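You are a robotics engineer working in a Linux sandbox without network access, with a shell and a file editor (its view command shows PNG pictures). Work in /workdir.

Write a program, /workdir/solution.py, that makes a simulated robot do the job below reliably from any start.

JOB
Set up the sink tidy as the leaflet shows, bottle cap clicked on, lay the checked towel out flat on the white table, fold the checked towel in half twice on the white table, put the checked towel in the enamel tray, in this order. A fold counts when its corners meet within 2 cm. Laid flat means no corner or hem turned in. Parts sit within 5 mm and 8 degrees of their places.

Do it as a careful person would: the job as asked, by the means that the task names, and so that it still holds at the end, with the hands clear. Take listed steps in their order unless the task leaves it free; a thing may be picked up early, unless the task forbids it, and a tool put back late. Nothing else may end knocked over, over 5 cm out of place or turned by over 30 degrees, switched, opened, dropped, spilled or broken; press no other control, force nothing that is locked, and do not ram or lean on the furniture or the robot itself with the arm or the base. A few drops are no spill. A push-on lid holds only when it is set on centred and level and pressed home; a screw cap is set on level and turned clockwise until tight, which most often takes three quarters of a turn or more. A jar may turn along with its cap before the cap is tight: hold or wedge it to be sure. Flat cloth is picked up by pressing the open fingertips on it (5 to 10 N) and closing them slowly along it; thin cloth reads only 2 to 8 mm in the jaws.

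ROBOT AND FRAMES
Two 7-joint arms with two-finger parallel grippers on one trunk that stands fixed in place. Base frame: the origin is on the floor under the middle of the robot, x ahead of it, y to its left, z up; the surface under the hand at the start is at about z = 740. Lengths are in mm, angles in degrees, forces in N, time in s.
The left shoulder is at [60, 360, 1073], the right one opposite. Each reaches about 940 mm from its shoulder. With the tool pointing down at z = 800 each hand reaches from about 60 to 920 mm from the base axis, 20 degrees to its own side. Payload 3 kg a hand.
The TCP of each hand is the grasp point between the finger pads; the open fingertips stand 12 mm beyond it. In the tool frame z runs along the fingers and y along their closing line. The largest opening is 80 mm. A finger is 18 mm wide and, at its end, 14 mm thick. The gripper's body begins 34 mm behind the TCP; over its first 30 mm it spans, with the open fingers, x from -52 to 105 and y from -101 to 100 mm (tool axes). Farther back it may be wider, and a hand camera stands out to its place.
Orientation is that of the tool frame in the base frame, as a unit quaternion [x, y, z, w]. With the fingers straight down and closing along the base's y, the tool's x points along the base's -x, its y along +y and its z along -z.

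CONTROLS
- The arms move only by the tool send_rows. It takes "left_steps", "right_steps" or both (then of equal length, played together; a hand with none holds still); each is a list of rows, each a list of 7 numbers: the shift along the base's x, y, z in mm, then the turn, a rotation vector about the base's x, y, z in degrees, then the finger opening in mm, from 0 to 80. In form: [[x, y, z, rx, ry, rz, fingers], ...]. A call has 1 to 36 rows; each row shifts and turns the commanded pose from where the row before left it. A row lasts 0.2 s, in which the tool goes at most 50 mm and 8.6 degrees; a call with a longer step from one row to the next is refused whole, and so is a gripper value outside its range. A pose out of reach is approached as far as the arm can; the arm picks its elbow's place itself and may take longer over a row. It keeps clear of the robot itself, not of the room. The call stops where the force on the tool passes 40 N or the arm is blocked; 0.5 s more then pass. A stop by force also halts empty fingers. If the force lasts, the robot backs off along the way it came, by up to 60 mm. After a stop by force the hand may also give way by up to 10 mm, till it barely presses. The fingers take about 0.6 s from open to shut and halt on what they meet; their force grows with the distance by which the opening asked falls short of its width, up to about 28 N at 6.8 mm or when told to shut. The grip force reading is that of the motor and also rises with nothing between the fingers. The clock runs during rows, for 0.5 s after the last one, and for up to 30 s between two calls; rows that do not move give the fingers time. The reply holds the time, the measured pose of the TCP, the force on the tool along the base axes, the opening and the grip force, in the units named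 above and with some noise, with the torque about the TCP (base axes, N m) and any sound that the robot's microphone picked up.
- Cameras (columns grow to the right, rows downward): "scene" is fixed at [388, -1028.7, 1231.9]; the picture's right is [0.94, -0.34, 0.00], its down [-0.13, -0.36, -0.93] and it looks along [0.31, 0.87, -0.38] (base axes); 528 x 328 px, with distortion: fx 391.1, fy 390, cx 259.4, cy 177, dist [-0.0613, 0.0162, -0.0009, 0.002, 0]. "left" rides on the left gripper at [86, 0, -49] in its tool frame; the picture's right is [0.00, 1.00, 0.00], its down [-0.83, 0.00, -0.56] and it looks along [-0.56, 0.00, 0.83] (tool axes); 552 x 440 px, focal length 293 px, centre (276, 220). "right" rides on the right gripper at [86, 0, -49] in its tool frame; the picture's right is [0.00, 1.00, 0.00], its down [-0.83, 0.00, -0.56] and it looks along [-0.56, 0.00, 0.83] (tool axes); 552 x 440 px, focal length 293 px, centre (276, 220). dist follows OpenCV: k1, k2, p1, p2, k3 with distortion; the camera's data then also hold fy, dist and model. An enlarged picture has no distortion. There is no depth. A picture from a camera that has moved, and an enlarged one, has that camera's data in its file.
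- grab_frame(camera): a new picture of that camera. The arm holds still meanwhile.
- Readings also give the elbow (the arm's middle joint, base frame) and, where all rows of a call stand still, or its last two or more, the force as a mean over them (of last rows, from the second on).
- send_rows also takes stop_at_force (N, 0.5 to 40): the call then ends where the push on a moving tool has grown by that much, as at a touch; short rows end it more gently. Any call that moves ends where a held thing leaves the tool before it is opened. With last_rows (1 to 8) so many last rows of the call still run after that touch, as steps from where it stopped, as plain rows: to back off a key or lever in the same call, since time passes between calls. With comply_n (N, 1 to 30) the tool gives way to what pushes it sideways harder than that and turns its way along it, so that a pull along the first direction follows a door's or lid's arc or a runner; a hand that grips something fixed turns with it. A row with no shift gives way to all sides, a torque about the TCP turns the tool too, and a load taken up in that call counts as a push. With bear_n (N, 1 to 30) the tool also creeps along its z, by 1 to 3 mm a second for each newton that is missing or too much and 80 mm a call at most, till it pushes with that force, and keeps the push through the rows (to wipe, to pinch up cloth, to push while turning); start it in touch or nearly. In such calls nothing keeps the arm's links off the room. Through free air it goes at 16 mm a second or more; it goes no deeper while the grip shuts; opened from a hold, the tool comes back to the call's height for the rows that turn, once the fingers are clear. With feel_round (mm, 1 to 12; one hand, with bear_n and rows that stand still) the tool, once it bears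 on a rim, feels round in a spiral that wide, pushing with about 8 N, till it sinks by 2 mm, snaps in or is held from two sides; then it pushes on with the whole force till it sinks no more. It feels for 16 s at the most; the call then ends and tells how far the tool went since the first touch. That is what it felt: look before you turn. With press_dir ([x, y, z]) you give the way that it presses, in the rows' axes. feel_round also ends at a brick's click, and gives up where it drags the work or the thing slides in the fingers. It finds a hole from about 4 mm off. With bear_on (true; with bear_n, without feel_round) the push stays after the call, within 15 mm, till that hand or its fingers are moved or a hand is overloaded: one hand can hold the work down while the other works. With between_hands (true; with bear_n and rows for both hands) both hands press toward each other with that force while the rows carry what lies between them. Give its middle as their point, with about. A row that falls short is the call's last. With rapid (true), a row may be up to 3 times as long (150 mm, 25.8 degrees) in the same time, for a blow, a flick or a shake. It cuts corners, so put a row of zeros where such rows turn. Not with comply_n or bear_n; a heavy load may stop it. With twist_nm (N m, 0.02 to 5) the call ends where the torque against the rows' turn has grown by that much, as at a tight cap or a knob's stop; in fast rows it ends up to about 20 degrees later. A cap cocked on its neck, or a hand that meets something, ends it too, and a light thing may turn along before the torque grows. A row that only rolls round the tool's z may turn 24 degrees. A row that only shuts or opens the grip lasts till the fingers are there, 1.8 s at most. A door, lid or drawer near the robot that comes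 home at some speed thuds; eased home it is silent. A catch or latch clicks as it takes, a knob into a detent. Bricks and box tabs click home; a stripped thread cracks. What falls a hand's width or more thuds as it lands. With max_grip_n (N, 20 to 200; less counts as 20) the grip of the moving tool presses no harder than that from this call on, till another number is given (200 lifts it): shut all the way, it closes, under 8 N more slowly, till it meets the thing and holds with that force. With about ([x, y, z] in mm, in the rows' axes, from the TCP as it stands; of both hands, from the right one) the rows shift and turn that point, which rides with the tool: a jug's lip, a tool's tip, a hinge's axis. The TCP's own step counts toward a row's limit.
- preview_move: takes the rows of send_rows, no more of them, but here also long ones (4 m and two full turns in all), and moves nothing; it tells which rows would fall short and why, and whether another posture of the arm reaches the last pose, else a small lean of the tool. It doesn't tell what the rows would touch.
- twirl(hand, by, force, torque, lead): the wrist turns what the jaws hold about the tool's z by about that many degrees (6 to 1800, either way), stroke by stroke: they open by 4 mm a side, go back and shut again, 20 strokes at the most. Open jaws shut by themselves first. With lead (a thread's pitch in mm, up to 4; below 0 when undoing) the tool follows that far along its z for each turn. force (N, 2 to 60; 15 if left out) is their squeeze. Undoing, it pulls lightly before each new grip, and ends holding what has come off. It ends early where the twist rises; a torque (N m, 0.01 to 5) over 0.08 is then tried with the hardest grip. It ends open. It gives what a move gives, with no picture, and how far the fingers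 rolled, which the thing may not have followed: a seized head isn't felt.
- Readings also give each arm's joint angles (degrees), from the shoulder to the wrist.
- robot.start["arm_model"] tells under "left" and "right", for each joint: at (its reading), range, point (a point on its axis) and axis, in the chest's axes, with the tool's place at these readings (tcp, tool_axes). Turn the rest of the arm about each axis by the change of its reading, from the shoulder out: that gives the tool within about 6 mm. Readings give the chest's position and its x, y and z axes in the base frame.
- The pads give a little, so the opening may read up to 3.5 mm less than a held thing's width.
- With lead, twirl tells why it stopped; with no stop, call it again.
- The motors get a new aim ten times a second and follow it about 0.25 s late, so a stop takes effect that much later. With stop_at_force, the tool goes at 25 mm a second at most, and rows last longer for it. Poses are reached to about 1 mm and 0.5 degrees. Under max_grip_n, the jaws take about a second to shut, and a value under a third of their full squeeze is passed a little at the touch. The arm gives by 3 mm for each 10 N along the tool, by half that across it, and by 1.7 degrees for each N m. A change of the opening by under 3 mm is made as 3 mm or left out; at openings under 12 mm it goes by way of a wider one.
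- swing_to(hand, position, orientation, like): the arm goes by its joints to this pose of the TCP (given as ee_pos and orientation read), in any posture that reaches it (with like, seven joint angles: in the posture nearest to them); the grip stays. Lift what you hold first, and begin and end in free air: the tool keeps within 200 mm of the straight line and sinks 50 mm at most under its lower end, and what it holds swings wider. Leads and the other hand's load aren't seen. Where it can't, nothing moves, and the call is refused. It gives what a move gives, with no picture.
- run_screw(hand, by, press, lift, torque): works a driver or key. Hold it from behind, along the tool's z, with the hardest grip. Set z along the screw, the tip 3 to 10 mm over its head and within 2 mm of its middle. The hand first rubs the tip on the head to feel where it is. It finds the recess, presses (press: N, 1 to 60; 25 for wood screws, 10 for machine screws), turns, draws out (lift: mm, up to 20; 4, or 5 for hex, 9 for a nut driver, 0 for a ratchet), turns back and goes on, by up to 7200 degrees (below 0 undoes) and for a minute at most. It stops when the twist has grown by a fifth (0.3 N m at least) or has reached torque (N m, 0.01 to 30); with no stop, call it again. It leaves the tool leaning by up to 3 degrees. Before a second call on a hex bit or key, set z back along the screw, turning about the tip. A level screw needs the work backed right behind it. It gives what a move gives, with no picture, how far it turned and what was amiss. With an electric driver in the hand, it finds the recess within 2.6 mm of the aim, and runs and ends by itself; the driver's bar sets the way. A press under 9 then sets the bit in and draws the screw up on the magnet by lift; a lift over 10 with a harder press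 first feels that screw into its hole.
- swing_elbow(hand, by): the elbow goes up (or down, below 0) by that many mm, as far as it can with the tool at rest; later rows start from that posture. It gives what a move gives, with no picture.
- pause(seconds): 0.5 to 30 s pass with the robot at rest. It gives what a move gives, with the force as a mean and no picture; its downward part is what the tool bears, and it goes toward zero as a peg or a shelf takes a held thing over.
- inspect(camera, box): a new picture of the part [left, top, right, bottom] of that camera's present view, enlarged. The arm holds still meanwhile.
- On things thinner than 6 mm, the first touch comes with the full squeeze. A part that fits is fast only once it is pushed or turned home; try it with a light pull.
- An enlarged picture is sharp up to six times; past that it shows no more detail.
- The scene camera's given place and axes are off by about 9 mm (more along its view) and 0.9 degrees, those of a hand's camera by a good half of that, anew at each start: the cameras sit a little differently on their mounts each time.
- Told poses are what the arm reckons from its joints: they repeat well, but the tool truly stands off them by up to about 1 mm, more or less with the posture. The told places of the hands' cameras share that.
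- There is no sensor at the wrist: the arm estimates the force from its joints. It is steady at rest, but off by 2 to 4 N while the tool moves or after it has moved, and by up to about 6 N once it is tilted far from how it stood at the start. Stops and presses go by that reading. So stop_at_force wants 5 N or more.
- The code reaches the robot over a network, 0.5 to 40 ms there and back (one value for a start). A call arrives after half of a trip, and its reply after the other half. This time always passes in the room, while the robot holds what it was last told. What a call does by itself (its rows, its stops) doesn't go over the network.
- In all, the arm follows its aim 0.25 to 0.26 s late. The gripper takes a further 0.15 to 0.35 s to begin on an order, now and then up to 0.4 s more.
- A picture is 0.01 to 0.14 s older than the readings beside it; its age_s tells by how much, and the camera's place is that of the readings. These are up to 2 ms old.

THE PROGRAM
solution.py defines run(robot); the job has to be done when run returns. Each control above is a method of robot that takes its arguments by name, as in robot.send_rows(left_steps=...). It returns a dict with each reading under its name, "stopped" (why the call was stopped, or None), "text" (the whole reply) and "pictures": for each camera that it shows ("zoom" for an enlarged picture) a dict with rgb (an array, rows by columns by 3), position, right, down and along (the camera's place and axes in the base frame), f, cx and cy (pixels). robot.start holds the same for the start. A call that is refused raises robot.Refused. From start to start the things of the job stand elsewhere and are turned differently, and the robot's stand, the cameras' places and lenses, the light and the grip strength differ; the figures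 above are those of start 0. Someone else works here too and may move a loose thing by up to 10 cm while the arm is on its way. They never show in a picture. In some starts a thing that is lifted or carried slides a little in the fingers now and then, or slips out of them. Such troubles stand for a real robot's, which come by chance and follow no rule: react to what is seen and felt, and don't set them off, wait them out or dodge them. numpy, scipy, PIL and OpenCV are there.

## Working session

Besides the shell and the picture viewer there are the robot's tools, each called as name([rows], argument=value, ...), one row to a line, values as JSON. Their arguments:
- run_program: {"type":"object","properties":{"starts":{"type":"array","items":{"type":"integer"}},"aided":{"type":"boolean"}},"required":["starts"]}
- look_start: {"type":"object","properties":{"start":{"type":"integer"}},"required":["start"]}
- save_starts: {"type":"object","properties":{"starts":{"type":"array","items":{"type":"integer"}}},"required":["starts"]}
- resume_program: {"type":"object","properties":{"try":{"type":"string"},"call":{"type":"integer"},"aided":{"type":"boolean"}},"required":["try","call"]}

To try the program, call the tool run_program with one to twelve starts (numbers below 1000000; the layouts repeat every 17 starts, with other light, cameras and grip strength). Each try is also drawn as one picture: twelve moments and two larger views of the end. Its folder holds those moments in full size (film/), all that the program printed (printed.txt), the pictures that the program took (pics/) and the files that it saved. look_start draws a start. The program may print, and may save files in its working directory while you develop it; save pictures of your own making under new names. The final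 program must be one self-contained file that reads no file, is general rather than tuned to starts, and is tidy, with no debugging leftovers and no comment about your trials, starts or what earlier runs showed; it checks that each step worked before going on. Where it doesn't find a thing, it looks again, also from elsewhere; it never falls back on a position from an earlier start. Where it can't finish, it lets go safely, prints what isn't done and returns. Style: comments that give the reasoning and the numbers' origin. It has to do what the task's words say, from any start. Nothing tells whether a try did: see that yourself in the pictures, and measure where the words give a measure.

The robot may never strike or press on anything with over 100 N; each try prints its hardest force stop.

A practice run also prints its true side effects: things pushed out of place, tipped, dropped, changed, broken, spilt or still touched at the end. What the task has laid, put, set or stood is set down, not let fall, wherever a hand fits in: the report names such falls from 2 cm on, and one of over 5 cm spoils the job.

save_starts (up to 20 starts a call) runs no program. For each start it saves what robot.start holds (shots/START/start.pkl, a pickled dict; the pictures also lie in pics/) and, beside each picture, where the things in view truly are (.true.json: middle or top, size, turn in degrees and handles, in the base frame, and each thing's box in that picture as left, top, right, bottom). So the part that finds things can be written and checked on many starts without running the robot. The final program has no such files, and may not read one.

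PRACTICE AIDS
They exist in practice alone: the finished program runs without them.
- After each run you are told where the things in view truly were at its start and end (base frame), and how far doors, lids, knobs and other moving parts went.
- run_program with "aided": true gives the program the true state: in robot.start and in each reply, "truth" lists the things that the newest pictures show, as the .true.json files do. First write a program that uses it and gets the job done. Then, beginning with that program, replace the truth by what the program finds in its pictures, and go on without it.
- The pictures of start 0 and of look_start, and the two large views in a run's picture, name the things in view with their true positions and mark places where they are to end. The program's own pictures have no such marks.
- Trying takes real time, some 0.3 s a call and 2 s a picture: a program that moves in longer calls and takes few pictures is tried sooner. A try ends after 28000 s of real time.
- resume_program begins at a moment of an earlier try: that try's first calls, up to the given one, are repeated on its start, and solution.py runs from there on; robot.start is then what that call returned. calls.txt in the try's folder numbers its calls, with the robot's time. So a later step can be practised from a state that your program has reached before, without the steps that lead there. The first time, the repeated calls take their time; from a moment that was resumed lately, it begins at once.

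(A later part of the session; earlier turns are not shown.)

```bash
cd /workdir; for s in 30 34 36 38; do echo "== $s"; grep -v "edge\|leaflet \[" runs/052_start$s/log.txt | cut -c1-250 | tail -n +8 | head -70; done
```

```text
== 30
    sponge [551.0, -278.0, 740.0, 348.0, 0.0, 0.0] 0.36 0.37
    sponge [547.0, -278.0, 740.0, 174.0, 0.0, 0.0] 0.36 0.4
    brush [329.0, -242.0, 740.0, 0.0, 0.0, 0.0] 0.8 0.94
    brush [329.0, -242.0, 740.0, 0.0, 0.0, 0.0] 0.8 0.94
    brush [344.0, -257.0, 740.0, 0.0, 0.0, 0.0] 0.58 0.2
    cap [293.0, -412.0, 740.0, 0.0, 0.0, 0.0] 0.96 0.79
    cap [504.0, -0.0, 740.0, 0.0, 0.0, 0.0] -0.03 0.46
    cap [430.0, -150.0, 740.0, 0.0, 0.0, 0.0] 0.08 0.44
    cup [565.0, -406.0, 740.0, 0.0, 0.0, 0.0] 0.61 0.68
    cup [253.0, 110.0, 740.0, 0.0, 0.0, 0.0] -0.04 0.07
    cup [272.0, 42.0, 740.0, 0.0, 0.0, 0.0] 0.33 0.12
    cup [272.0, -19.0, 740.0, 0.0, 0.0, 0.0] 0.26 0.06
front 254.5 260.0
{'plateau': 140, 'more': 1, 'high': 806, 'gap': 55, 'aside': -1, 'tube': (32, 44), 'hold': 15, 'off': 0, 'way': 270}
  plan sponge [0. 0. 0. 0.] [0. 0. 0. 0.] 15.4 14.4
   confirm sponge [-1.4, -0.8, -0.7] 0.99 0.8
   err sponge [-0.9, -1.6, -0.4]
[55] sponge gripped: r p=[532.7, -274.3, 794.9] F=[0.5, -1.2, 0.6] w=16.3
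[58] carried: r p=[456.3, -389.2, 842.3] F=[-0.7, 1.1, 1.0] w=16.3
   held [-1.6, 0.4, 0.6] 0.91 0.41 true [-0.4, 0.3, -1.0] 0
   tidy [-0.9  0.3  0. ] 0.82
   lowered 1.0
   SEATED sponge [-0.8, 0.4, -0.4] 1.0 ('true', [0.4, -0.9, -0.0], 0, 0)
  plan cup [ 0. 10.  0.  0.] [  0. 110.   0.   0.] 16.0 15.9
   confirm cup [-0.5, -0.2, 0.0] 0.76 0.46
   err cup [-0.4, -0.7, 0.0]
[73] cup gripped: r p=[564.2, -406.2, 801.5] F=[1.5, -0.9, 0.1] w=52.1
[76] carried: r p=[402.6, -353.4, 849.9] F=[-0.2, -1.1, -1.0] w=52.1
   held [-0.5, -0.7, 1.7] 0.86 0.3 true [0.0, 0.7, 0.0] 0
   tidy [-0.1 -1.1  0.1] 0.72
   lowered -0.4
   SEATED cup [0.4, -0.0, 0.0] 0.93 ('true', [-0.2, 0.7, -0.0], -174, 0)
  plan brush [ 0. 40. 12.  0.] [  0. 100.  12.   0.] 16.0 14.4
   confirm brush [0.6, -1.6, 0.0] 0.84 0.71
   err brush [0.1, 0.3, 0.0]
[89] brush gripped: r p=[329.7, -243.3, 830.1] F=[0.3, 0.1, 1.0] w=28.9
[92] carried: r p=[403.4, -353.6, 918.4] F=[0.4, 0.2, -0.3] w=28.9
   held [0.2, -0.8, 0.4] 0.71 0.54 true [0.0, -0.3, 0.0] 0
   tidy [-0.2 -0.7 -0. ] 0.86
   lowered 0.0
   SEATED brush [-0.8, -1.0, 0.0] 0.74 ('true', [1.8, 0.6, -0.0], -104, 0)
   confirm bottle [-1.6, -2.0, 0.0] 0.89 0.55
   label 106 0.6
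   confirm bottle [-0.3, 0.0, 0.0] 0.84 0.64
   label 106 0.53
   confirm bottle [0.3, 0.1, 0.0] 0.85 0.59
   label 108 2.06
  plan bottle [ 0. 10.  0.  0.] [ 0. 10.  0.  0.] 14.8 14.7
   confirm bottle [0.4, -0.2, 0.0] 0.79 0.37
   err bottle [0.3, -0.6, 0.0]
[121] bottle gripped: r p=[418.5, -130.9, 852.1] F=[0.1, 0.2, 2.3] w=21.3
[128] carried: r p=[407.8, -432.4, 900.3] F=[0.9, 0.1, -0.3] w=21.3
   held [-0.3, -1.1, 1.3] 0.72 0.57 true [1.0, -2.4, 0.0] 0
   tidy [ 0.4 -0.4 -0.5] 1.0
   lowered 0.6
   SEATED bottle [0.6, 0.1, 0.0] 0.82 ('true', [1.0, 0.2, -0.0], -1, 0)
  plan cap [  0. 350.  32.   0.] [ 0. 90. 32.  0.] -12.4 8.9
   confirm cap [0.8, -1.0, 0.0] 0.91 0.83
   err cap [0.1, -0.5, 0.0]
[143] cap gripped: r p=[294.4, -411.6, 756.4] F=[-4.3, 0.2, 6.5] w=28.9
[146] carried: r p=[409.1, -431.7, 891.3] F=[-2.2, -1.3, -1.9] w=28.9
   held [0.0, -0.6, -0.1] 0.74 0.8 true [0.7, -0.3, -2.0] 2
   tidy [ 0.8 -0.6  0.1] 0.86
   lowered 1.6
[152] pressed 862.0: r p=[410.1, -431.5, 861.1] F=[-1.8, -1.7, 0.8] w=28.9
   SEATED cap [0.0, -0.2, 0.0] 0.9 ('true', [0.9, -0.8, 1.0], -23, 0)
[155] built: l p=[571.6, 354.5, 1045.5] F=[-1.3, -1.8, 1.3] w=80.2; r p=[409.1, -431.5, 945.3] F=[-0.3, 1.0, -0.3] w=43.7
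== 34
    brush [437.0, -442.0, 740.0, 0.0, 0.0, 0.0] 0.83 0.87
    brush [437.0, -442.0, 740.0, 0.0, 0.0, 0.0] 0.83 0.87
    cap [484.0, -151.0, 740.0, 0.0, 0.0, 0.0] 0.78 0.9
    cap [393.0, -113.0, 740.0, 0.0, 0.0, 0.0] 0.29 0.38
    cap [529.0, -362.0, 740.0, 0.0, 0.0, 0.0] 0.06 0.32
    cap [694.0, -345.0, 740.0, 0.0, 0.0, 0.0] 0.26 0.22
    cup [405.0, -140.0, 740.0, 0.0, 0.0, 0.0] 0.62 0.83
    cup [413.0, -156.0, 740.0, 0.0, 0.0, 0.0] 0.38 0.24
    cup [787.0, -487.0, 740.0, 0.0, 0.0, 0.0] 0.26 0.13
front 305.0 310.0
{'plateau': 140, 'more': 1, 'high': 806, 'gap': 55, 'aside': -1, 'tube': (32, 44), 'hold': 15, 'off': 0, 'way': 0}
  plan sponge [ 0. 10.  0.  0.] [0. 0. 0. 0.] 13.1 13.8
   confirm sponge [-0.8, -0.6, -0.8] 0.96 0.82
   err sponge [0.1, -1.9, -0.4]
[53] sponge gripped: r p=[700.4, -325.9, 794.4] F=[-0.4, -0.9, 0.6] w=13.3
[59] carried: r p=[485.3, -318.3, 842.1] F=[0.6, -0.6, -0.4] w=14.9
   held [7.4, -7.4, -7.2] 0.55 -0.01 true [161.6, -6.5, -48.0] 0
    sponge [649.0, -326.0, 740.0, 13.0, 0.0, 0.0] 0.65 0.62
    sponge [649.0, -327.0, 740.0, 193.0, 0.0, 0.0] 0.51 0.62
    sponge [648.0, -325.0, 740.0, 9.0, 0.0, 0.0] 0.69 0.88
    sponge [588.0, -334.0, 782.0, 7.0, 90.0, 0.0] 0.4 0.18
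    sponge [648.0, -325.0, 740.0, 189.0, 0.0, 0.0] 0.49 0.88
    sponge [667.0, -325.0, 782.0, 190.0, 90.0, 0.0] 0.39 0.45
    sponge [648.0, -327.0, 740.0, 2.0, 0.0, 0.0] 0.78 0.56
    sponge [648.0, -325.0, 740.0, 188.0, 0.0, 0.0] 0.59 0.98
    sponge [632.0, -327.0, 782.0, 8.0, 90.0, 0.0] 0.3 0.48
    sponge [606.0, -348.0, 782.0, 29.0, 90.0, 0.0] 0.39 0.21
    sponge [655.0, -294.0, 782.0, 221.0, 90.0, 0.0] 0.16 0.26
    sponge [690.0, -325.0, 782.0, 179.0, 90.0, 0.0] 0.29 0.27
   err sponge [0.7, -1.7, 180.0]
  plan sponge [  0. 180.   0.   0.] [  0. 180.   0.   0.] 15.8 15.2
   confirm sponge [-0.1, 0.0, 0.1] 0.97 0.58
   err sponge [0.6, -1.7, -179.9]
[105] sponge gripped: r p=[647.2, -324.9, 794.2] F=[-0.2, 0.0, 1.1] w=14.6
[108] carried: r p=[484.4, -316.6, 842.0] F=[0.9, 0.0, 0.3] w=14.6
   held [3.0, -2.7, -0.3] 0.77 -0.2 true [-1.4, 0.5, 0.0] 1
    sponge [741.0, -196.0, 782.0, 6.0, 90.0, 0.0] 0.12 0.19
    sponge [771.0, -205.0, 740.0, 208.0, 0.0, 0.0] 0.16 0.11
== 36
    sponge [760.0, -268.0, 740.0, 138.0, 0.0, 0.0] 0.73 0.62
    sponge [766.0, -274.0, 740.0, 138.0, 0.0, 0.0] 0.67 0.6
    brush [625.0, -449.0, 740.0, 0.0, 0.0, 0.0] 0.82 0.82
    brush [625.0, -449.0, 740.0, 0.0, 0.0, 0.0] 0.82 0.82
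    cap [457.0, -405.0, 740.0, 0.0, 0.0, 0.0] 0.93 0.94
    cap [639.0, -39.0, 740.0, 0.0, 0.0, 0.0] 0.03 0.52
    cap [610.0, -24.0, 740.0, 0.0, 0.0, 0.0] 0.24 0.36
    cap [524.0, -384.0, 740.0, 0.0, 0.0, 0.0] 0.13 0.32
    cup [543.0, -385.0, 740.0, 0.0, 0.0, 0.0] 0.66 0.82
    cup [849.0, -82.0, 740.0, 0.0, 0.0, 0.0] 0.29 0.37
    cup [839.0, -378.0, 740.0, 0.0, 0.0, 0.0] 0.19 0.14
    cup [866.0, -417.0, 740.0, 0.0, 0.0, 0.0] 0.16 0.12
front 404.5 410.0
{'plateau': 140, 'more': 1, 'high': 806, 'gap': 55, 'aside': -1, 'tube': (32, 44), 'hold': 15, 'off': 2.2, 'way': 0}
  plan sponge [-22.   0.   0.   0.] [-22.   0.   0.   0.] 14.1 15.0
   confirm sponge [-0.4, 1.4, -0.6] 0.99 0.72
   err sponge [-0.3, 0.1, 0.0]
[62] sponge gripped: r p=[777.2, -282.8, 794.0] F=[0.7, -3.4, 0.4] w=16.8
[65] carried: r p=[571.6, -225.3, 841.9] F=[-0.1, -1.0, -1.0] w=16.8
   held [0.3, -1.6, 2.1] 0.93 0.29 true [-0.4, -0.1, 0.0] 0
    sponge [524.0, -260.0, 782.0, 24.0, 90.0, 0.0] 0.15 0.19
    sponge [519.0, -256.0, 782.0, 28.0, 90.0, 0.0] 0.31 0.14
    sponge [837.0, -132.0, 740.0, 207.0, 0.0, 0.0] 0.19 0.38
== 38
    sponge [454.0, -437.0, 740.0, 113.0, 0.0, 0.0] 0.44 0.5
    sponge [451.0, -430.0, 740.0, 293.0, 0.0, 0.0] 0.37 0.55
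    brush [592.0, -506.0, 740.0, 0.0, 0.0, 0.0] 0.84 0.93
    cap [787.0, -341.0, 740.0, 0.0, 0.0, 0.0] 0.91 0.95
    cap [607.0, -232.0, 740.0, 0.0, 0.0, 0.0] 0.16 0.34
    cap [919.0, -413.0, 740.0, 0.0, 0.0, 0.0] 0.23 0.53
    cap [615.0, -97.0, 740.0, 0.0, 0.0, 0.0] 0.13 0.46
    cup [608.0, -207.0, 740.0, 0.0, 0.0, 0.0] 0.69 0.81
    cup [931.0, -76.0, 740.0, 0.0, 0.0, 0.0] 0.35 0.42
    cup [939.0, -38.0, 740.0, 0.0, 0.0, 0.0] 0.15 0.13
    cup [603.0, -226.0, 740.0, 0.0, 0.0, 0.0] 0.36 0.3
front 406.0 410.0
{'plateau': 140, 'more': 1, 'high': 806, 'gap': 55, 'aside': -1, 'tube': (32, 44), 'hold': 15, 'off': 0, 'way': 90}
  plan sponge [0. 0. 0. 0.] [0. 0. 0. 0.] 14.2 14.3
   confirm sponge [0.8, 0.6, -0.5] 1.0 0.77
   err sponge [-0.2, 0.1, 0.0]
[57] sponge gripped: r p=[448.3, -418.2, 793.1] F=[0.1, -1.7, 0.9] w=16.6
[63] carried: r p=[604.8, -380.0, 841.1] F=[-1.8, -0.3, 1.2] w=16.6
   held [0.5, 3.7, 0.8] 0.81 0.4 true [0.3, 2.6, -1.0] 0
   tidy [-0.2  0.6 -0. ] 0.94
   lowered -0.7
   SEATED sponge [1.0, 2.2, 0.2] 1.0 ('true', [-0.7, 1.0, 0.0], 0, 0)
  plan cup [ 0. 30.  0.  0.] [  0. 110.   0.   0.] 16.0 15.9
   confirm cup [-0.1, -1.0, 0.0] 0.96 0.59
   err cup [0.3, -0.4, 0.0]
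[80] cup gripped: r p=[608.2, -208.3, 802.2] F=[-2.1, -0.4, 1.8] w=53.8
[83] carried: r p=[551.3, -344.3, 849.6] F=[-0.1, -0.6, 0.3] w=53.8
   held [-0.7, -1.1, 0.2] 0.84 0.3 true [-0.7, 0.0, -1.0] 0
   tidy [ 0.1 -0.1 -0.1] 0.97
   lowered 0.0
   SEATED cup [0.4, -0.4, 0.0] 0.96 ('true', [0.7, 0.7, 0.0], 139, 0)
  plan brush [0. 0. 0. 0.] [  0. 110.   0.   0.] 16.0 15.9
   confirm brush [-0.3, 1.1, 0.0] 0.93 0.68
   err brush [0.5, 0.1, 0.0]
[96] brush gripped: r p=[591.7, -504.7, 829.6] F=[-0.6, 0.0, 1.8] w=29.1
   STOP stopped in row 4 (right hand): the held thing left the tool; the commanded pose is now the [[584.0, -473.0, 884.0, 4.0, -0.0, 0.0]]
[98] carried: r p=[583.8, -472.7, 884.4] F=[1.0, -1.7, 0.6] w=0.0
    brush [593.0, -504.0, 740.0, 0.0, 0.0, 0.0] 0.76 0.93
    brush [636.0, -487.0, 762.0, 275.0, 0.0, 94.0] 0.11 0.31
    brush [584.0, -573.0, 762.0, 178.0, 0.0, 94.0] 0.37 0.27
    brush [547.0, -505.0, 762.0, 104.0, 0.0, 94.0] 0.21 0.26
    brush [523.0, -511.0, 762.0, 106.0, 0.0, 94.0] 0.28 0.23
    brush [593.0, -504.0, 740.0, 0.0, 0.0, 0.0] 0.76 0.94
    brush [592.0, -504.0, 740.0, 0.0, 0.0, 0.0] 0.72 0.94
    brush [636.0, -496.0, 762.0, 270.0, 0.0, 94.0] 0.36 0.22
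    brush [554.0, -572.0, 762.0, 152.0, 0.0, 94.0] 0.38 0.16
    brush [617.0, -466.0, 762.0, 331.0, 0.0, 94.0] 0.46 0.22
    brush [513.0, -501.0, 762.0, 86.0, 0.0, 94.0] 0.33 0.18
    brush [584.0, -547.0, 762.0, 174.0, 0.0, 94.0] 0.4 0.28
   err brush [0.4, -0.4, 0.0]
  plan brush [0. 0. 0. 0.] [  0. 110.   0.   0.] 16.0 15.9
   confirm brush [-0.1, -0.0, 0.0] 0.95 0.71
   err brush [0.3, -0.4, 0.0]
[135] brush gripped: r p=[593.1, -504.0, 830.5] F=[0.8, 1.0, 1.0] w=28.8
   STOP stopped in row 5 (right hand): the held thing left the tool; the commanded pose is now the [[583.0, -469.0, 888.0, 5.0, -0.0, -0.0]]
[136] carried: r p=[583.0, -468.8, 888.4] F=[0.7, -1.2, 0.9] w=0.0
    brush [582.0, -513.0, 762.0, 149.0, 0.0, 94.0] 0.34 0.33
    brush [613.0, -409.0, 762.0, 349.0, 0.0, 94.0] 0.44 0.37
    brush [611.0, -521.0, 762.0, 210.0, 0.0, 94.0] 0.3 0.31
    brush [598.0, -469.0, 740.0, 0.0, 0.0, 0.0] 0.41 0.37
    brush [562.0, -417.0, 762.0, 27.0, 0.0, 94.0] 0.31 0.36
    brush [598.0, -460.0, 762.0, -2.0, 0.0, 94.0] 0.19 0.31
    brush [595.0, -465.0, 740.0, 0.0, 0.0, 0.0] 0.47 0.32
    brush [582.0, -513.0, 762.0, 149.0, 0.0, 94.0] 0.35 0.32
    brush [615.0, -512.0, 762.0, 220.0, 0.0, 94.0] 0.15 0.32
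    brush [608.0, -412.0, 762.0, 354.0, 0.0, 94.0] 0.43 0.45
    brush [468.0, -311.0, 762.0, 57.0, 0.0, 94.0] 0.12 0.08
    brush [553.0, -423.0, 762.0, 33.0, 0.0, 94.0] 0.41 0.46
```

```bash
cd /workdir && for s in 29 32 31 37 40; do echo "== $s"; grep -v "edge\|leaflet \[\|^    [a-z]* \[" runs/052_start$s/log.txt | cut -c1-330 | tail -n +4 | awk '/plan (sponge|cup|brush)|(sponge|cup|brush) (gripped|\[)/ && 0 {next} {print}' | tail -n 32; done
```

```text
== 29
   confirm bottle [-0.0, 0.1, 0.0] 0.91 0.51
   label 344 1.1
   confirm bottle [-0.0, 0.1, 0.0] 0.91 0.57
   label 344 0.82
   err bottle [0.1, 0.8, 16.0]
   confirm bottle [0.3, 0.1, 0.0] 0.93 0.62
   label 350 0.31
   confirm bottle [-0.3, 0.0, 0.0] 0.88 0.47
   label 354 0.45
   confirm bottle [-0.0, -0.2, 0.0] 0.89 0.52
   label 344 0.85
   confirm bottle [-0.0, 0.0, 0.0] 0.91 0.57
   label 344 0.85
   err bottle [-0.1, 0.8, 16.0]
   confirm bottle [-0.1, 0.2, 0.0] 0.99 0.57
   label 310 0.0
   confirm bottle [0.0, -0.2, 0.0] 0.96 0.61
   label 344 1.72
   confirm bottle [0.2, 0.1, 0.0] 0.9 0.52
   label 344 1.05
   confirm bottle [0.0, 0.1, 0.0] 0.91 0.57
   label 344 0.85
   err bottle [-0.1, 0.8, 16.0]
   confirm bottle [-0.2, 0.3, 0.0] 0.95 0.62
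   label 350 0.3
   confirm bottle [0.3, -0.0, 0.0] 0.89 0.48
   label 354 0.48
   confirm bottle [-0.1, -0.2, 0.0] 0.89 0.53
   label 344 0.85
   confirm bottle [-0.0, 0.0, 0.0] 0.9 0.56
   label 344 0.85
   err bottle [-0.1, 0.8, 16.0]
== 32
   confirm bottle [0.1, 0.0, 0.0] 0.92 0.53
   label 328 1.07
   confirm bottle [0.1, -0.0, 0.0] 0.92 0.58
   label 328 1.07
   err bottle [-0.1, 0.6, 33.0]
   confirm bottle [0.5, -0.3, 0.0] 0.93 0.6
   label 426 0.0
   confirm bottle [-0.6, 0.0, 0.0] 0.93 0.51
   label 362 0.15
   confirm bottle [-0.1, 0.1, 0.0] 0.88 0.55
   label 328 1.1
   confirm bottle [0.0, 0.1, 0.0] 0.9 0.58
   label 328 1.1
   err bottle [-0.1, 0.4, 33.0]
   confirm bottle [-0.2, 0.2, 0.0] 0.93 0.56
   label 416 0.04
   confirm bottle [-0.0, 0.0, 0.0] 0.93 0.6
   label 326 1.56
   confirm bottle [-0.1, -0.1, 0.0] 0.95 0.53
   label 328 1.06
   confirm bottle [0.1, -0.0, 0.0] 0.93 0.58
   label 328 1.07
   err bottle [-0.1, 0.6, 33.0]
   confirm bottle [0.4, -0.0, 0.0] 0.93 0.6
   label 90 0.0
   confirm bottle [-0.4, -0.1, 0.0] 0.95 0.51
   label 362 0.17
   confirm bottle [-0.0, 0.1, 0.0] 0.94 0.56
   label 328 1.08
   confirm bottle [-0.0, 0.0, 0.0] 0.94 0.58
   label 328 1.08
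   err bottle [-0.0, 0.6, 33.0]
== 31
   confirm brush [1.0, -0.6, 0.0] 0.92 0.65
   err brush [0.5, -0.3, 0.0]
[96] brush gripped: r p=[445.9, -340.0, 829.3] F=[-1.8, -1.6, -0.4] w=28.5
[99] carried: r p=[665.8, -467.7, 917.5] F=[-0.6, -1.7, -2.4] w=28.5
   held [-0.5, -0.6, 2.2] 0.88 0.59 true [-0.9, -0.3, 0.0] 0
   tidy [-0.2  0.4 -0.1] 0.92
   lowered -0.8
   SEATED brush [-0.9, 2.2, 0.0] 0.9 ('true', [0.5, 0.6, 0.0], -4, 0)
   confirm bottle [-0.0, 0.9, 0.0] 0.88 0.52
   label 226 1.92
   confirm bottle [0.0, 0.1, 0.0] 0.88 0.5
   label 226 2.3
  plan bottle [  0. 210.   0.   0.] [  0. 210.   0.   0.] 14.7 14.8
   confirm bottle [0.2, 0.3, 0.0] 0.85 0.3
   err bottle [0.4, -0.8, 1.0]
[125] bottle gripped: r p=[629.1, -566.7, 852.1] F=[-1.6, -0.7, 1.4] w=21.4
[131] carried: r p=[667.6, -390.5, 899.7] F=[-0.7, -2.8, -2.3] w=21.4
   held [-1.7, -1.8, 0.3] 0.85 0.61 true [-1.1, -2.2, -1.0] 0
   tidy [ 0.  -0.2  0.2] 0.91
   lowered 0.1
   SEATED bottle [0.6, -0.8, 0.0] 0.9 ('true', [-0.1, 0.0, -0.0], -1, 0)
  plan cap [ 0. 30.  0.  0.] [  0. 280.   0.   0.] 16.0 10.9
   confirm cap [0.5, -0.4, 0.0] 0.92 0.76
   err cap [0.9, -0.4, 0.0]
[146] cap gripped: r p=[550.8, -254.7, 756.4] F=[-0.8, -1.2, 0.0] w=28.9
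[149] carried: r p=[667.2, -389.6, 892.0] F=[-0.5, -1.3, -0.6] w=28.9
   held [-0.2, -0.4, 0.7] 0.83 0.33 true [-0.4, -0.1, 0.0] 0
   tidy [-0.2 -0.4 -0.3] 0.89
   lowered 14.1
   felt [ 0.6  0.3 13.8]
   lowered 11.5
[174] carried: r p=[550.8, -255.1, 772.0] F=[-2.0, -1.6, 0.2] w=28.9
== 37
{'plateau': 140, 'more': 1, 'high': 806, 'gap': 55, 'aside': -1, 'tube': (32, 44), 'hold': 15, 'off': 3, 'way': 0}
  plan sponge [ 22. 180. -12.   0.] [ 22. 180. -12.   0.] 14.8 13.9
   confirm sponge [-0.4, -0.4, -1.1] 0.9 0.67
   err sponge [0.0, -0.7, 0.7]
[54] sponge gripped: r p=[754.7, -212.3, 794.4] F=[-0.3, 0.1, 0.4] w=16.7
[58] carried: r p=[525.7, -227.3, 842.5] F=[-1.9, 0.3, 0.4] w=16.7
   held [-2.2, -1.1, 1.0] 0.73 0.34 true [-2.0, -1.3, 0.0] 0
   tidy [-0.2  0.6  0. ] 0.88
   lowered 24.4
   felt [ 3.  -0.2 18.4]
   lowered 17.4
[74] carried: r p=[754.2, -210.8, 810.0] F=[-1.8, 1.3, -0.7] w=16.1
== 40
{'plateau': 140, 'more': 1, 'high': 806, 'gap': 55, 'aside': -1, 'tube': (32, 44), 'hold': 15, 'off': 2.2, 'way': 90}
  plan sponge [ 0. 20.  0.  0.] [0. 0. 0. 0.] 5.7 15.3
   confirm sponge [-0.7, -1.8, -1.5] 0.82 0.83
   err sponge [-0.8, -0.8, 0.2]
[54] sponge gripped: r p=[580.2, -151.2, 794.9] F=[0.3, 0.7, 3.6] w=17.0
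[60] carried: r p=[481.7, -335.7, 842.0] F=[-0.1, -0.5, -1.2] w=16.3
   held [-1.0, -0.4, -0.5] 0.85 0.31 true [-0.9, -1.4, -1.0] 1
   tidy [0.7 0.6 0.1] 0.89
   lowered 26.3
   felt [ 2.7  4.2 11. ]
   lowered 10.7
   SEATED sponge [1.0, -1.7, 0.3] 0.79 ('true', [3.0, -1.1, -0.0], 0, 18)
  plan cup [ 0. 40.  0.  0.] [  0. 290.   0.   0.] 16.0 15.6
   confirm cup [1.2, -1.1, 0.0] 0.81 0.59
   err cup [-0.4, 0.6, 0.0]
[78] cup gripped: r p=[466.1, -192.8, 802.0] F=[1.5, 0.9, 0.2] w=52.4
[81] carried: r p=[505.2, -397.2, 850.3] F=[0.1, -0.1, 0.2] w=52.4
   held [-0.1, -1.5, 0.7] 0.61 0.33 true [-0.0, -0.7, 0.0] 1
   tidy [ 4.1 -0.5  1.5] 0.19
[84] carried: r p=[466.2, -192.1, 817.5] F=[0.8, 1.4, 0.1] w=52.4
```

```bash
cd /workdir && ls runs/052_start38 runs/052_start38/film | head -80; grep -n "" runs/052_start38/calls.txt | sed -n 48,85p | cut -c1-260
```

```text
runs/052_start38:
001_survey.pkl
002_survey.pkl
003_survey.pkl
004_survey.pkl
005_survey.pkl
006_survey.pkl
007_survey.pkl
008_survey.pkl
009_tidy_orbit.pkl
010_tidy_orbit.pkl
011_tidy_orbit.pkl
012_tidy_orbit.pkl
013_tray_orbit.pkl
014_tray_orbit.pkl
015_tray_orbit.pkl
016_tray_orbit.pkl
017_sponge_hover.pkl
018_sponge_over.pkl
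019_sponge_done.pkl
020_cup_hover.pkl
021_cup_over.pkl
022_cup_done.pkl
023_brush_hover.pkl
024_find.pkl
025_find.pkl
026_find.pkl
027_close.pkl
028_close.pkl
029_close.pkl
030_brush_hover.pkl
031_find.pkl
032_find.pkl
033_find.pkl
034_survey.pkl
035_survey.pkl
036_survey.pkl
037_survey.pkl
038_survey.pkl
039_survey.pkl
040_survey.pkl
041_survey.pkl
calls.txt
film
film.png
log.txt
pics
printed.txt
solution.py

runs/052_start38/film:
00_0s.png
01_13s.png
02_25s.png
03_39s.png
04_63s.png
05_75s.png
06_93s.png
07_104s.png
08_121s.png
09_139s.png
10_159s.png
11_169s.png
48:48 84.0 s send_rows
49:49 87.1 s send_rows
50:50 88.7 s send_rows
51:51 90.4 s send_rows
52:52 90.4 s grab_frame
53:53 92.8 s send_rows
54:54 92.8 s grab_frame
55:55 94.6 s send_rows
56:56 96.2 s send_rows
57:57 97.6 s send_rows
58:58 98.9 s send_rows
59:59 100.2 s send_rows
60:60 104.4 s send_rows
61:61 104.4 s grab_frame
62:62 108.9 s send_rows
63:63 108.9 s grab_frame
64:64 113.4 s send_rows
65:65 113.5 s grab_frame
66:66 116.1 s send_rows
67:67 116.1 s grab_frame
68:68 120.7 s send_rows
69:69 122.4 s swing_to
70:70 122.4 s grab_frame
71:71 126.9 s send_rows
72:72 126.9 s grab_frame
73:73 131.7 s send_rows
74:74 131.7 s grab_frame
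75:75 133.4 s send_rows
76:76 135.1 s send_rows
77:77 136.5 s send_rows
78:78 138.0 s send_rows
79:79 139.3 s send_rows
80:80 143.7 s send_rows
81:81 143.7 s grab_frame
82:82 148.2 s send_rows
83:83 148.2 s grab_frame
84:84 152.7 s send_rows
85:85 152.8 s grab_frame
```

View /workdir/runs/052_start38/film.png

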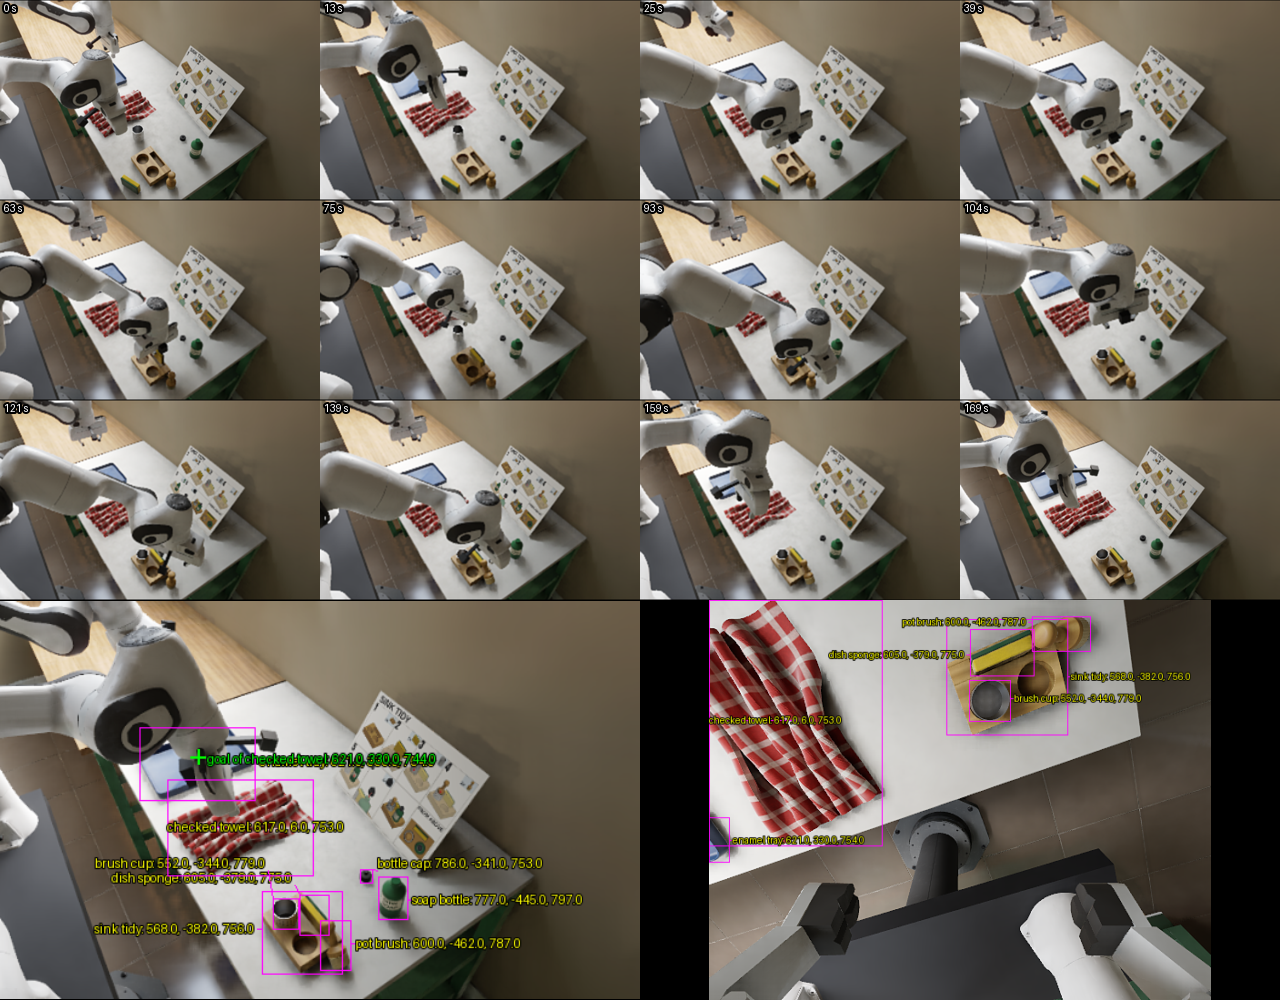

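```bash
cd /workdir && cat dev/lib.py; cat dev/pk.py; grep -h "label" runs/052_start3[0139]/log.txt; grep -h "held\|gripped" runs/052_start*/log.txt | grep -A1 sponge | cut -c1-140; grep -h HEARD runs/052_*/log.txt | cut -c1-300 | sort | uniq -c | sort -rn | head
```

```text
import glob,pickle,os,sys,time
for f in ['a_head']+[os.path.basename(g)[:-3] for g in sorted(glob.glob('/workdir/src/c*.py'))]:
    exec(compile(open(f'/workdir/src/{f}.py').read(),f,'exec'))
np.set_printoptions(precision=2,suppress=True,linewidth=170)
NAMES = {'tidy': 'sink tidy', 'sponge': 'dish sponge', 'cup': 'brush cup', 'brush': 'pot brush', 'bottle': 'soap bottle', 'cap': 'bottle cap', 'tray': 'enamel tray', 'leaflet': 'sink tidy leaflet'}
def load(pat, mounts=None):
    out=[]
    for f in sorted(glob.glob(pat)):
        d=pickle.load(open(f,'rb')); s=d['state']
        h=min(HANDS,key=lambda h:np.linalg.norm(np.subtract(s[h+'_ee_pos'],d['pic']['position'])))
        v=View(d['pic'],s[h+'_grip_width'],mounts[h] if mounts else np.zeros(6)); v.hand=h; v.file=f; v.state=s; v.T={}; v.truth={t['name']:t for t in d['truth'] or []}
        for k,n in NAMES.items():
            t=v.truth.get(n)
            if t:
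                p=np.array([*t['centre'][:2],t['foot_top_z'][0],t['yaw'],0,0],float)
                if k=='leaflet': p[:2]-=96*heading(p[3]+90)
                v.T[k]=p
        out.append(v)
    return out
def draw(v,name,place,others={},zoom=3,size=130):
    e=edges_of(name,to_own(place,v.eye)); P=to_base(place,e[:,:3]); sh=v.shows(P,{**{o:(a,2.0) for o,a in others.items()},name:(place,-0.8)})
    p=v.project(P); c=(p.min(0)+p.max(0))/2-size/2
    M=np.array([[zoom,0,-c[0]*zoom],[0,zoom,-c[1]*zoom]])
    im=cv2.warpAffine(np.ascontiguousarray((v.rgb*(0.6+0.4*v.free[...,None]))[:,:,::-1]).astype(np.uint8),M,(int(size*zoom),)*2,flags=cv2.INTER_CUBIC)
    for q,s in zip((p-c)*zoom,sh):
        if s: cv2.circle(im,tuple(np.round(q).astype(int)),1,(255,0,255),-1)
    return im
def show(ims,cols):
    ims=list(ims)
    while len(ims)%cols: ims.append(ims[0]*0)
    cv2.imwrite('/workdir/tmp/a.png',np.vstack([np.hstack(ims[i:i+cols]) for i in range(0,len(ims),cols)]))
def mounts_of(run):
    f=run+'/mounts.npy'
    if os.path.exists(f): return dict(zip(HANDS,np.load(f)))
    M={}
    for h,n in (('left','tray'),('right','tidy')):
        V=load(f'{run}/*_{n}_orbit.pkl'); M[h]=np.zeros(6)
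        if not V: continue
        T={}; [T.update(v.T) for v in V]
        t0=time.process_time()
        p,q=fit(n,T[n]+[2,-2,0,1,0,0],V,{k:T[k] for k in T if k!=n},(0,1,3),(16,9,4,2.5,2,2),M[h])
        print(run,n,len(V),'err',(p-T[n])[[0,1,3]],'q',round(q,2),'mount',M[h],round(time.process_time()-t0,1))
    np.save(f,[M[h] for h in HANDS]); return M
import sys,glob,pickle,cv2,numpy as np,os
# usage: pk.py cols scale glob...
cols=int(sys.argv[1]); sc=float(sys.argv[2]); ims=[]
for g in sys.argv[3:]:
  for f in sorted(glob.glob(g)):
    im=pickle.load(open(f,'rb'))['pic']['rgb'][:,:,::-1] if f.endswith('pkl') else cv2.imread(f)
    c=np.zeros((440,552,3),np.uint8); h,w=min(440,im.shape[0]),min(552,im.shape[1]); c[:h,:w]=im[:h,:w]
    c=cv2.resize(c,None,fx=sc,fy=sc,interpolation=cv2.INTER_AREA if sc<1 else cv2.INTER_CUBIC)
    cv2.putText(c,f.split('/')[1][4:]+' '+os.path.basename(f)[:-4],(5,14),0,0.45,(0,255,255),1); ims.append(c)
while len(ims)%cols: ims.append(ims[0]*0)
cv2.imwrite('tmp/a.png',np.vstack([np.hstack(ims[i:i+cols]) for i in range(0,len(ims),cols)]))
   label 106 0.6
   label 106 0.53
   label 108 2.06
   label 226 1.92
   label 226 2.3
   label 316 0.03
   label 402 0.12
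   label 408 0.72
   label 410 2.31
   label 152 1.71
   label 152 1.65
   label 152 1.71
   label 150 2.74
[89] sponge gripped: r p=[592.5, -179.5, 794.3] F=[-0.6, 0.9, 1.5] w=14.9
   held [0.9, 0.0, -0.0] 0.75 0.53 true [0.9, -0.4, -5.0] 1
--
[55] sponge gripped: r p=[532.7, -274.3, 794.9] F=[0.5, -1.2, 0.6] w=16.3
   held [-1.6, 0.4, 0.6] 0.91 0.41 true [-0.4, 0.3, -1.0] 0
--
[59] sponge gripped: r p=[657.0, -252.7, 794.4] F=[-0.9, -1.0, 0.2] w=15.6
   STOP stopped in row 4 (right hand): the held thing left the tool; the commanded pose is now the [[650.0, -278.0, 815.0, 2.0, 0.0, -0.0]]
--
[58] sponge gripped: r p=[647.6, -459.0, 794.5] F=[1.6, -0.3, -0.8] w=16.8
   held [-0.4, 2.6, 0.3] 0.88 0.48 true [0.8, 1.1, -1.0] 0
--
[58] sponge gripped: r p=[567.9, -131.8, 794.4] F=[-1.6, -1.5, 0.8] w=16.5
   held [0.8, 0.8, -2.4] 0.82 0.41 true [1.5, 0.2, -4.0] 0
--
[53] sponge gripped: r p=[700.4, -325.9, 794.4] F=[-0.4, -0.9, 0.6] w=13.3
   held [7.4, -7.4, -7.2] 0.55 -0.01 true [161.6, -6.5, -48.0] 0
[105] sponge gripped: r p=[647.2, -324.9, 794.2] F=[-0.2, 0.0, 1.1] w=14.6
   held [3.0, -2.7, -0.3] 0.77 -0.2 true [-1.4, 0.5, 0.0] 1
[62] sponge gripped: r p=[777.2, -282.8, 794.0] F=[0.7, -3.4, 0.4] w=16.8
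   held [0.3, -1.6, 2.1] 0.93 0.29 true [-0.4, -0.1, 0.0] 0
[54] sponge gripped: r p=[754.7, -212.3, 794.4] F=[-0.3, 0.1, 0.4] w=16.7
   held [-2.2, -1.1, 1.0] 0.73 0.34 true [-2.0, -1.3, 0.0] 0
[57] sponge gripped: r p=[448.3, -418.2, 793.1] F=[0.1, -1.7, 0.9] w=16.6
   held [0.5, 3.7, 0.8] 0.81 0.4 true [0.3, 2.6, -1.0] 0
--
[56] sponge gripped: r p=[714.8, -127.1, 794.2] F=[0.5, 0.0, 2.4] w=17.8
   held [-1.6, 2.5, -1.9] 0.52 0.47 true [-1.5, 1.3, -2.0] 10
--
[54] sponge gripped: r p=[580.2, -151.2, 794.9] F=[0.3, 0.7, 3.6] w=17.0
   held [-1.0, -0.4, -0.5] 0.85 0.31 true [-0.9, -1.4, -1.0] 1
```

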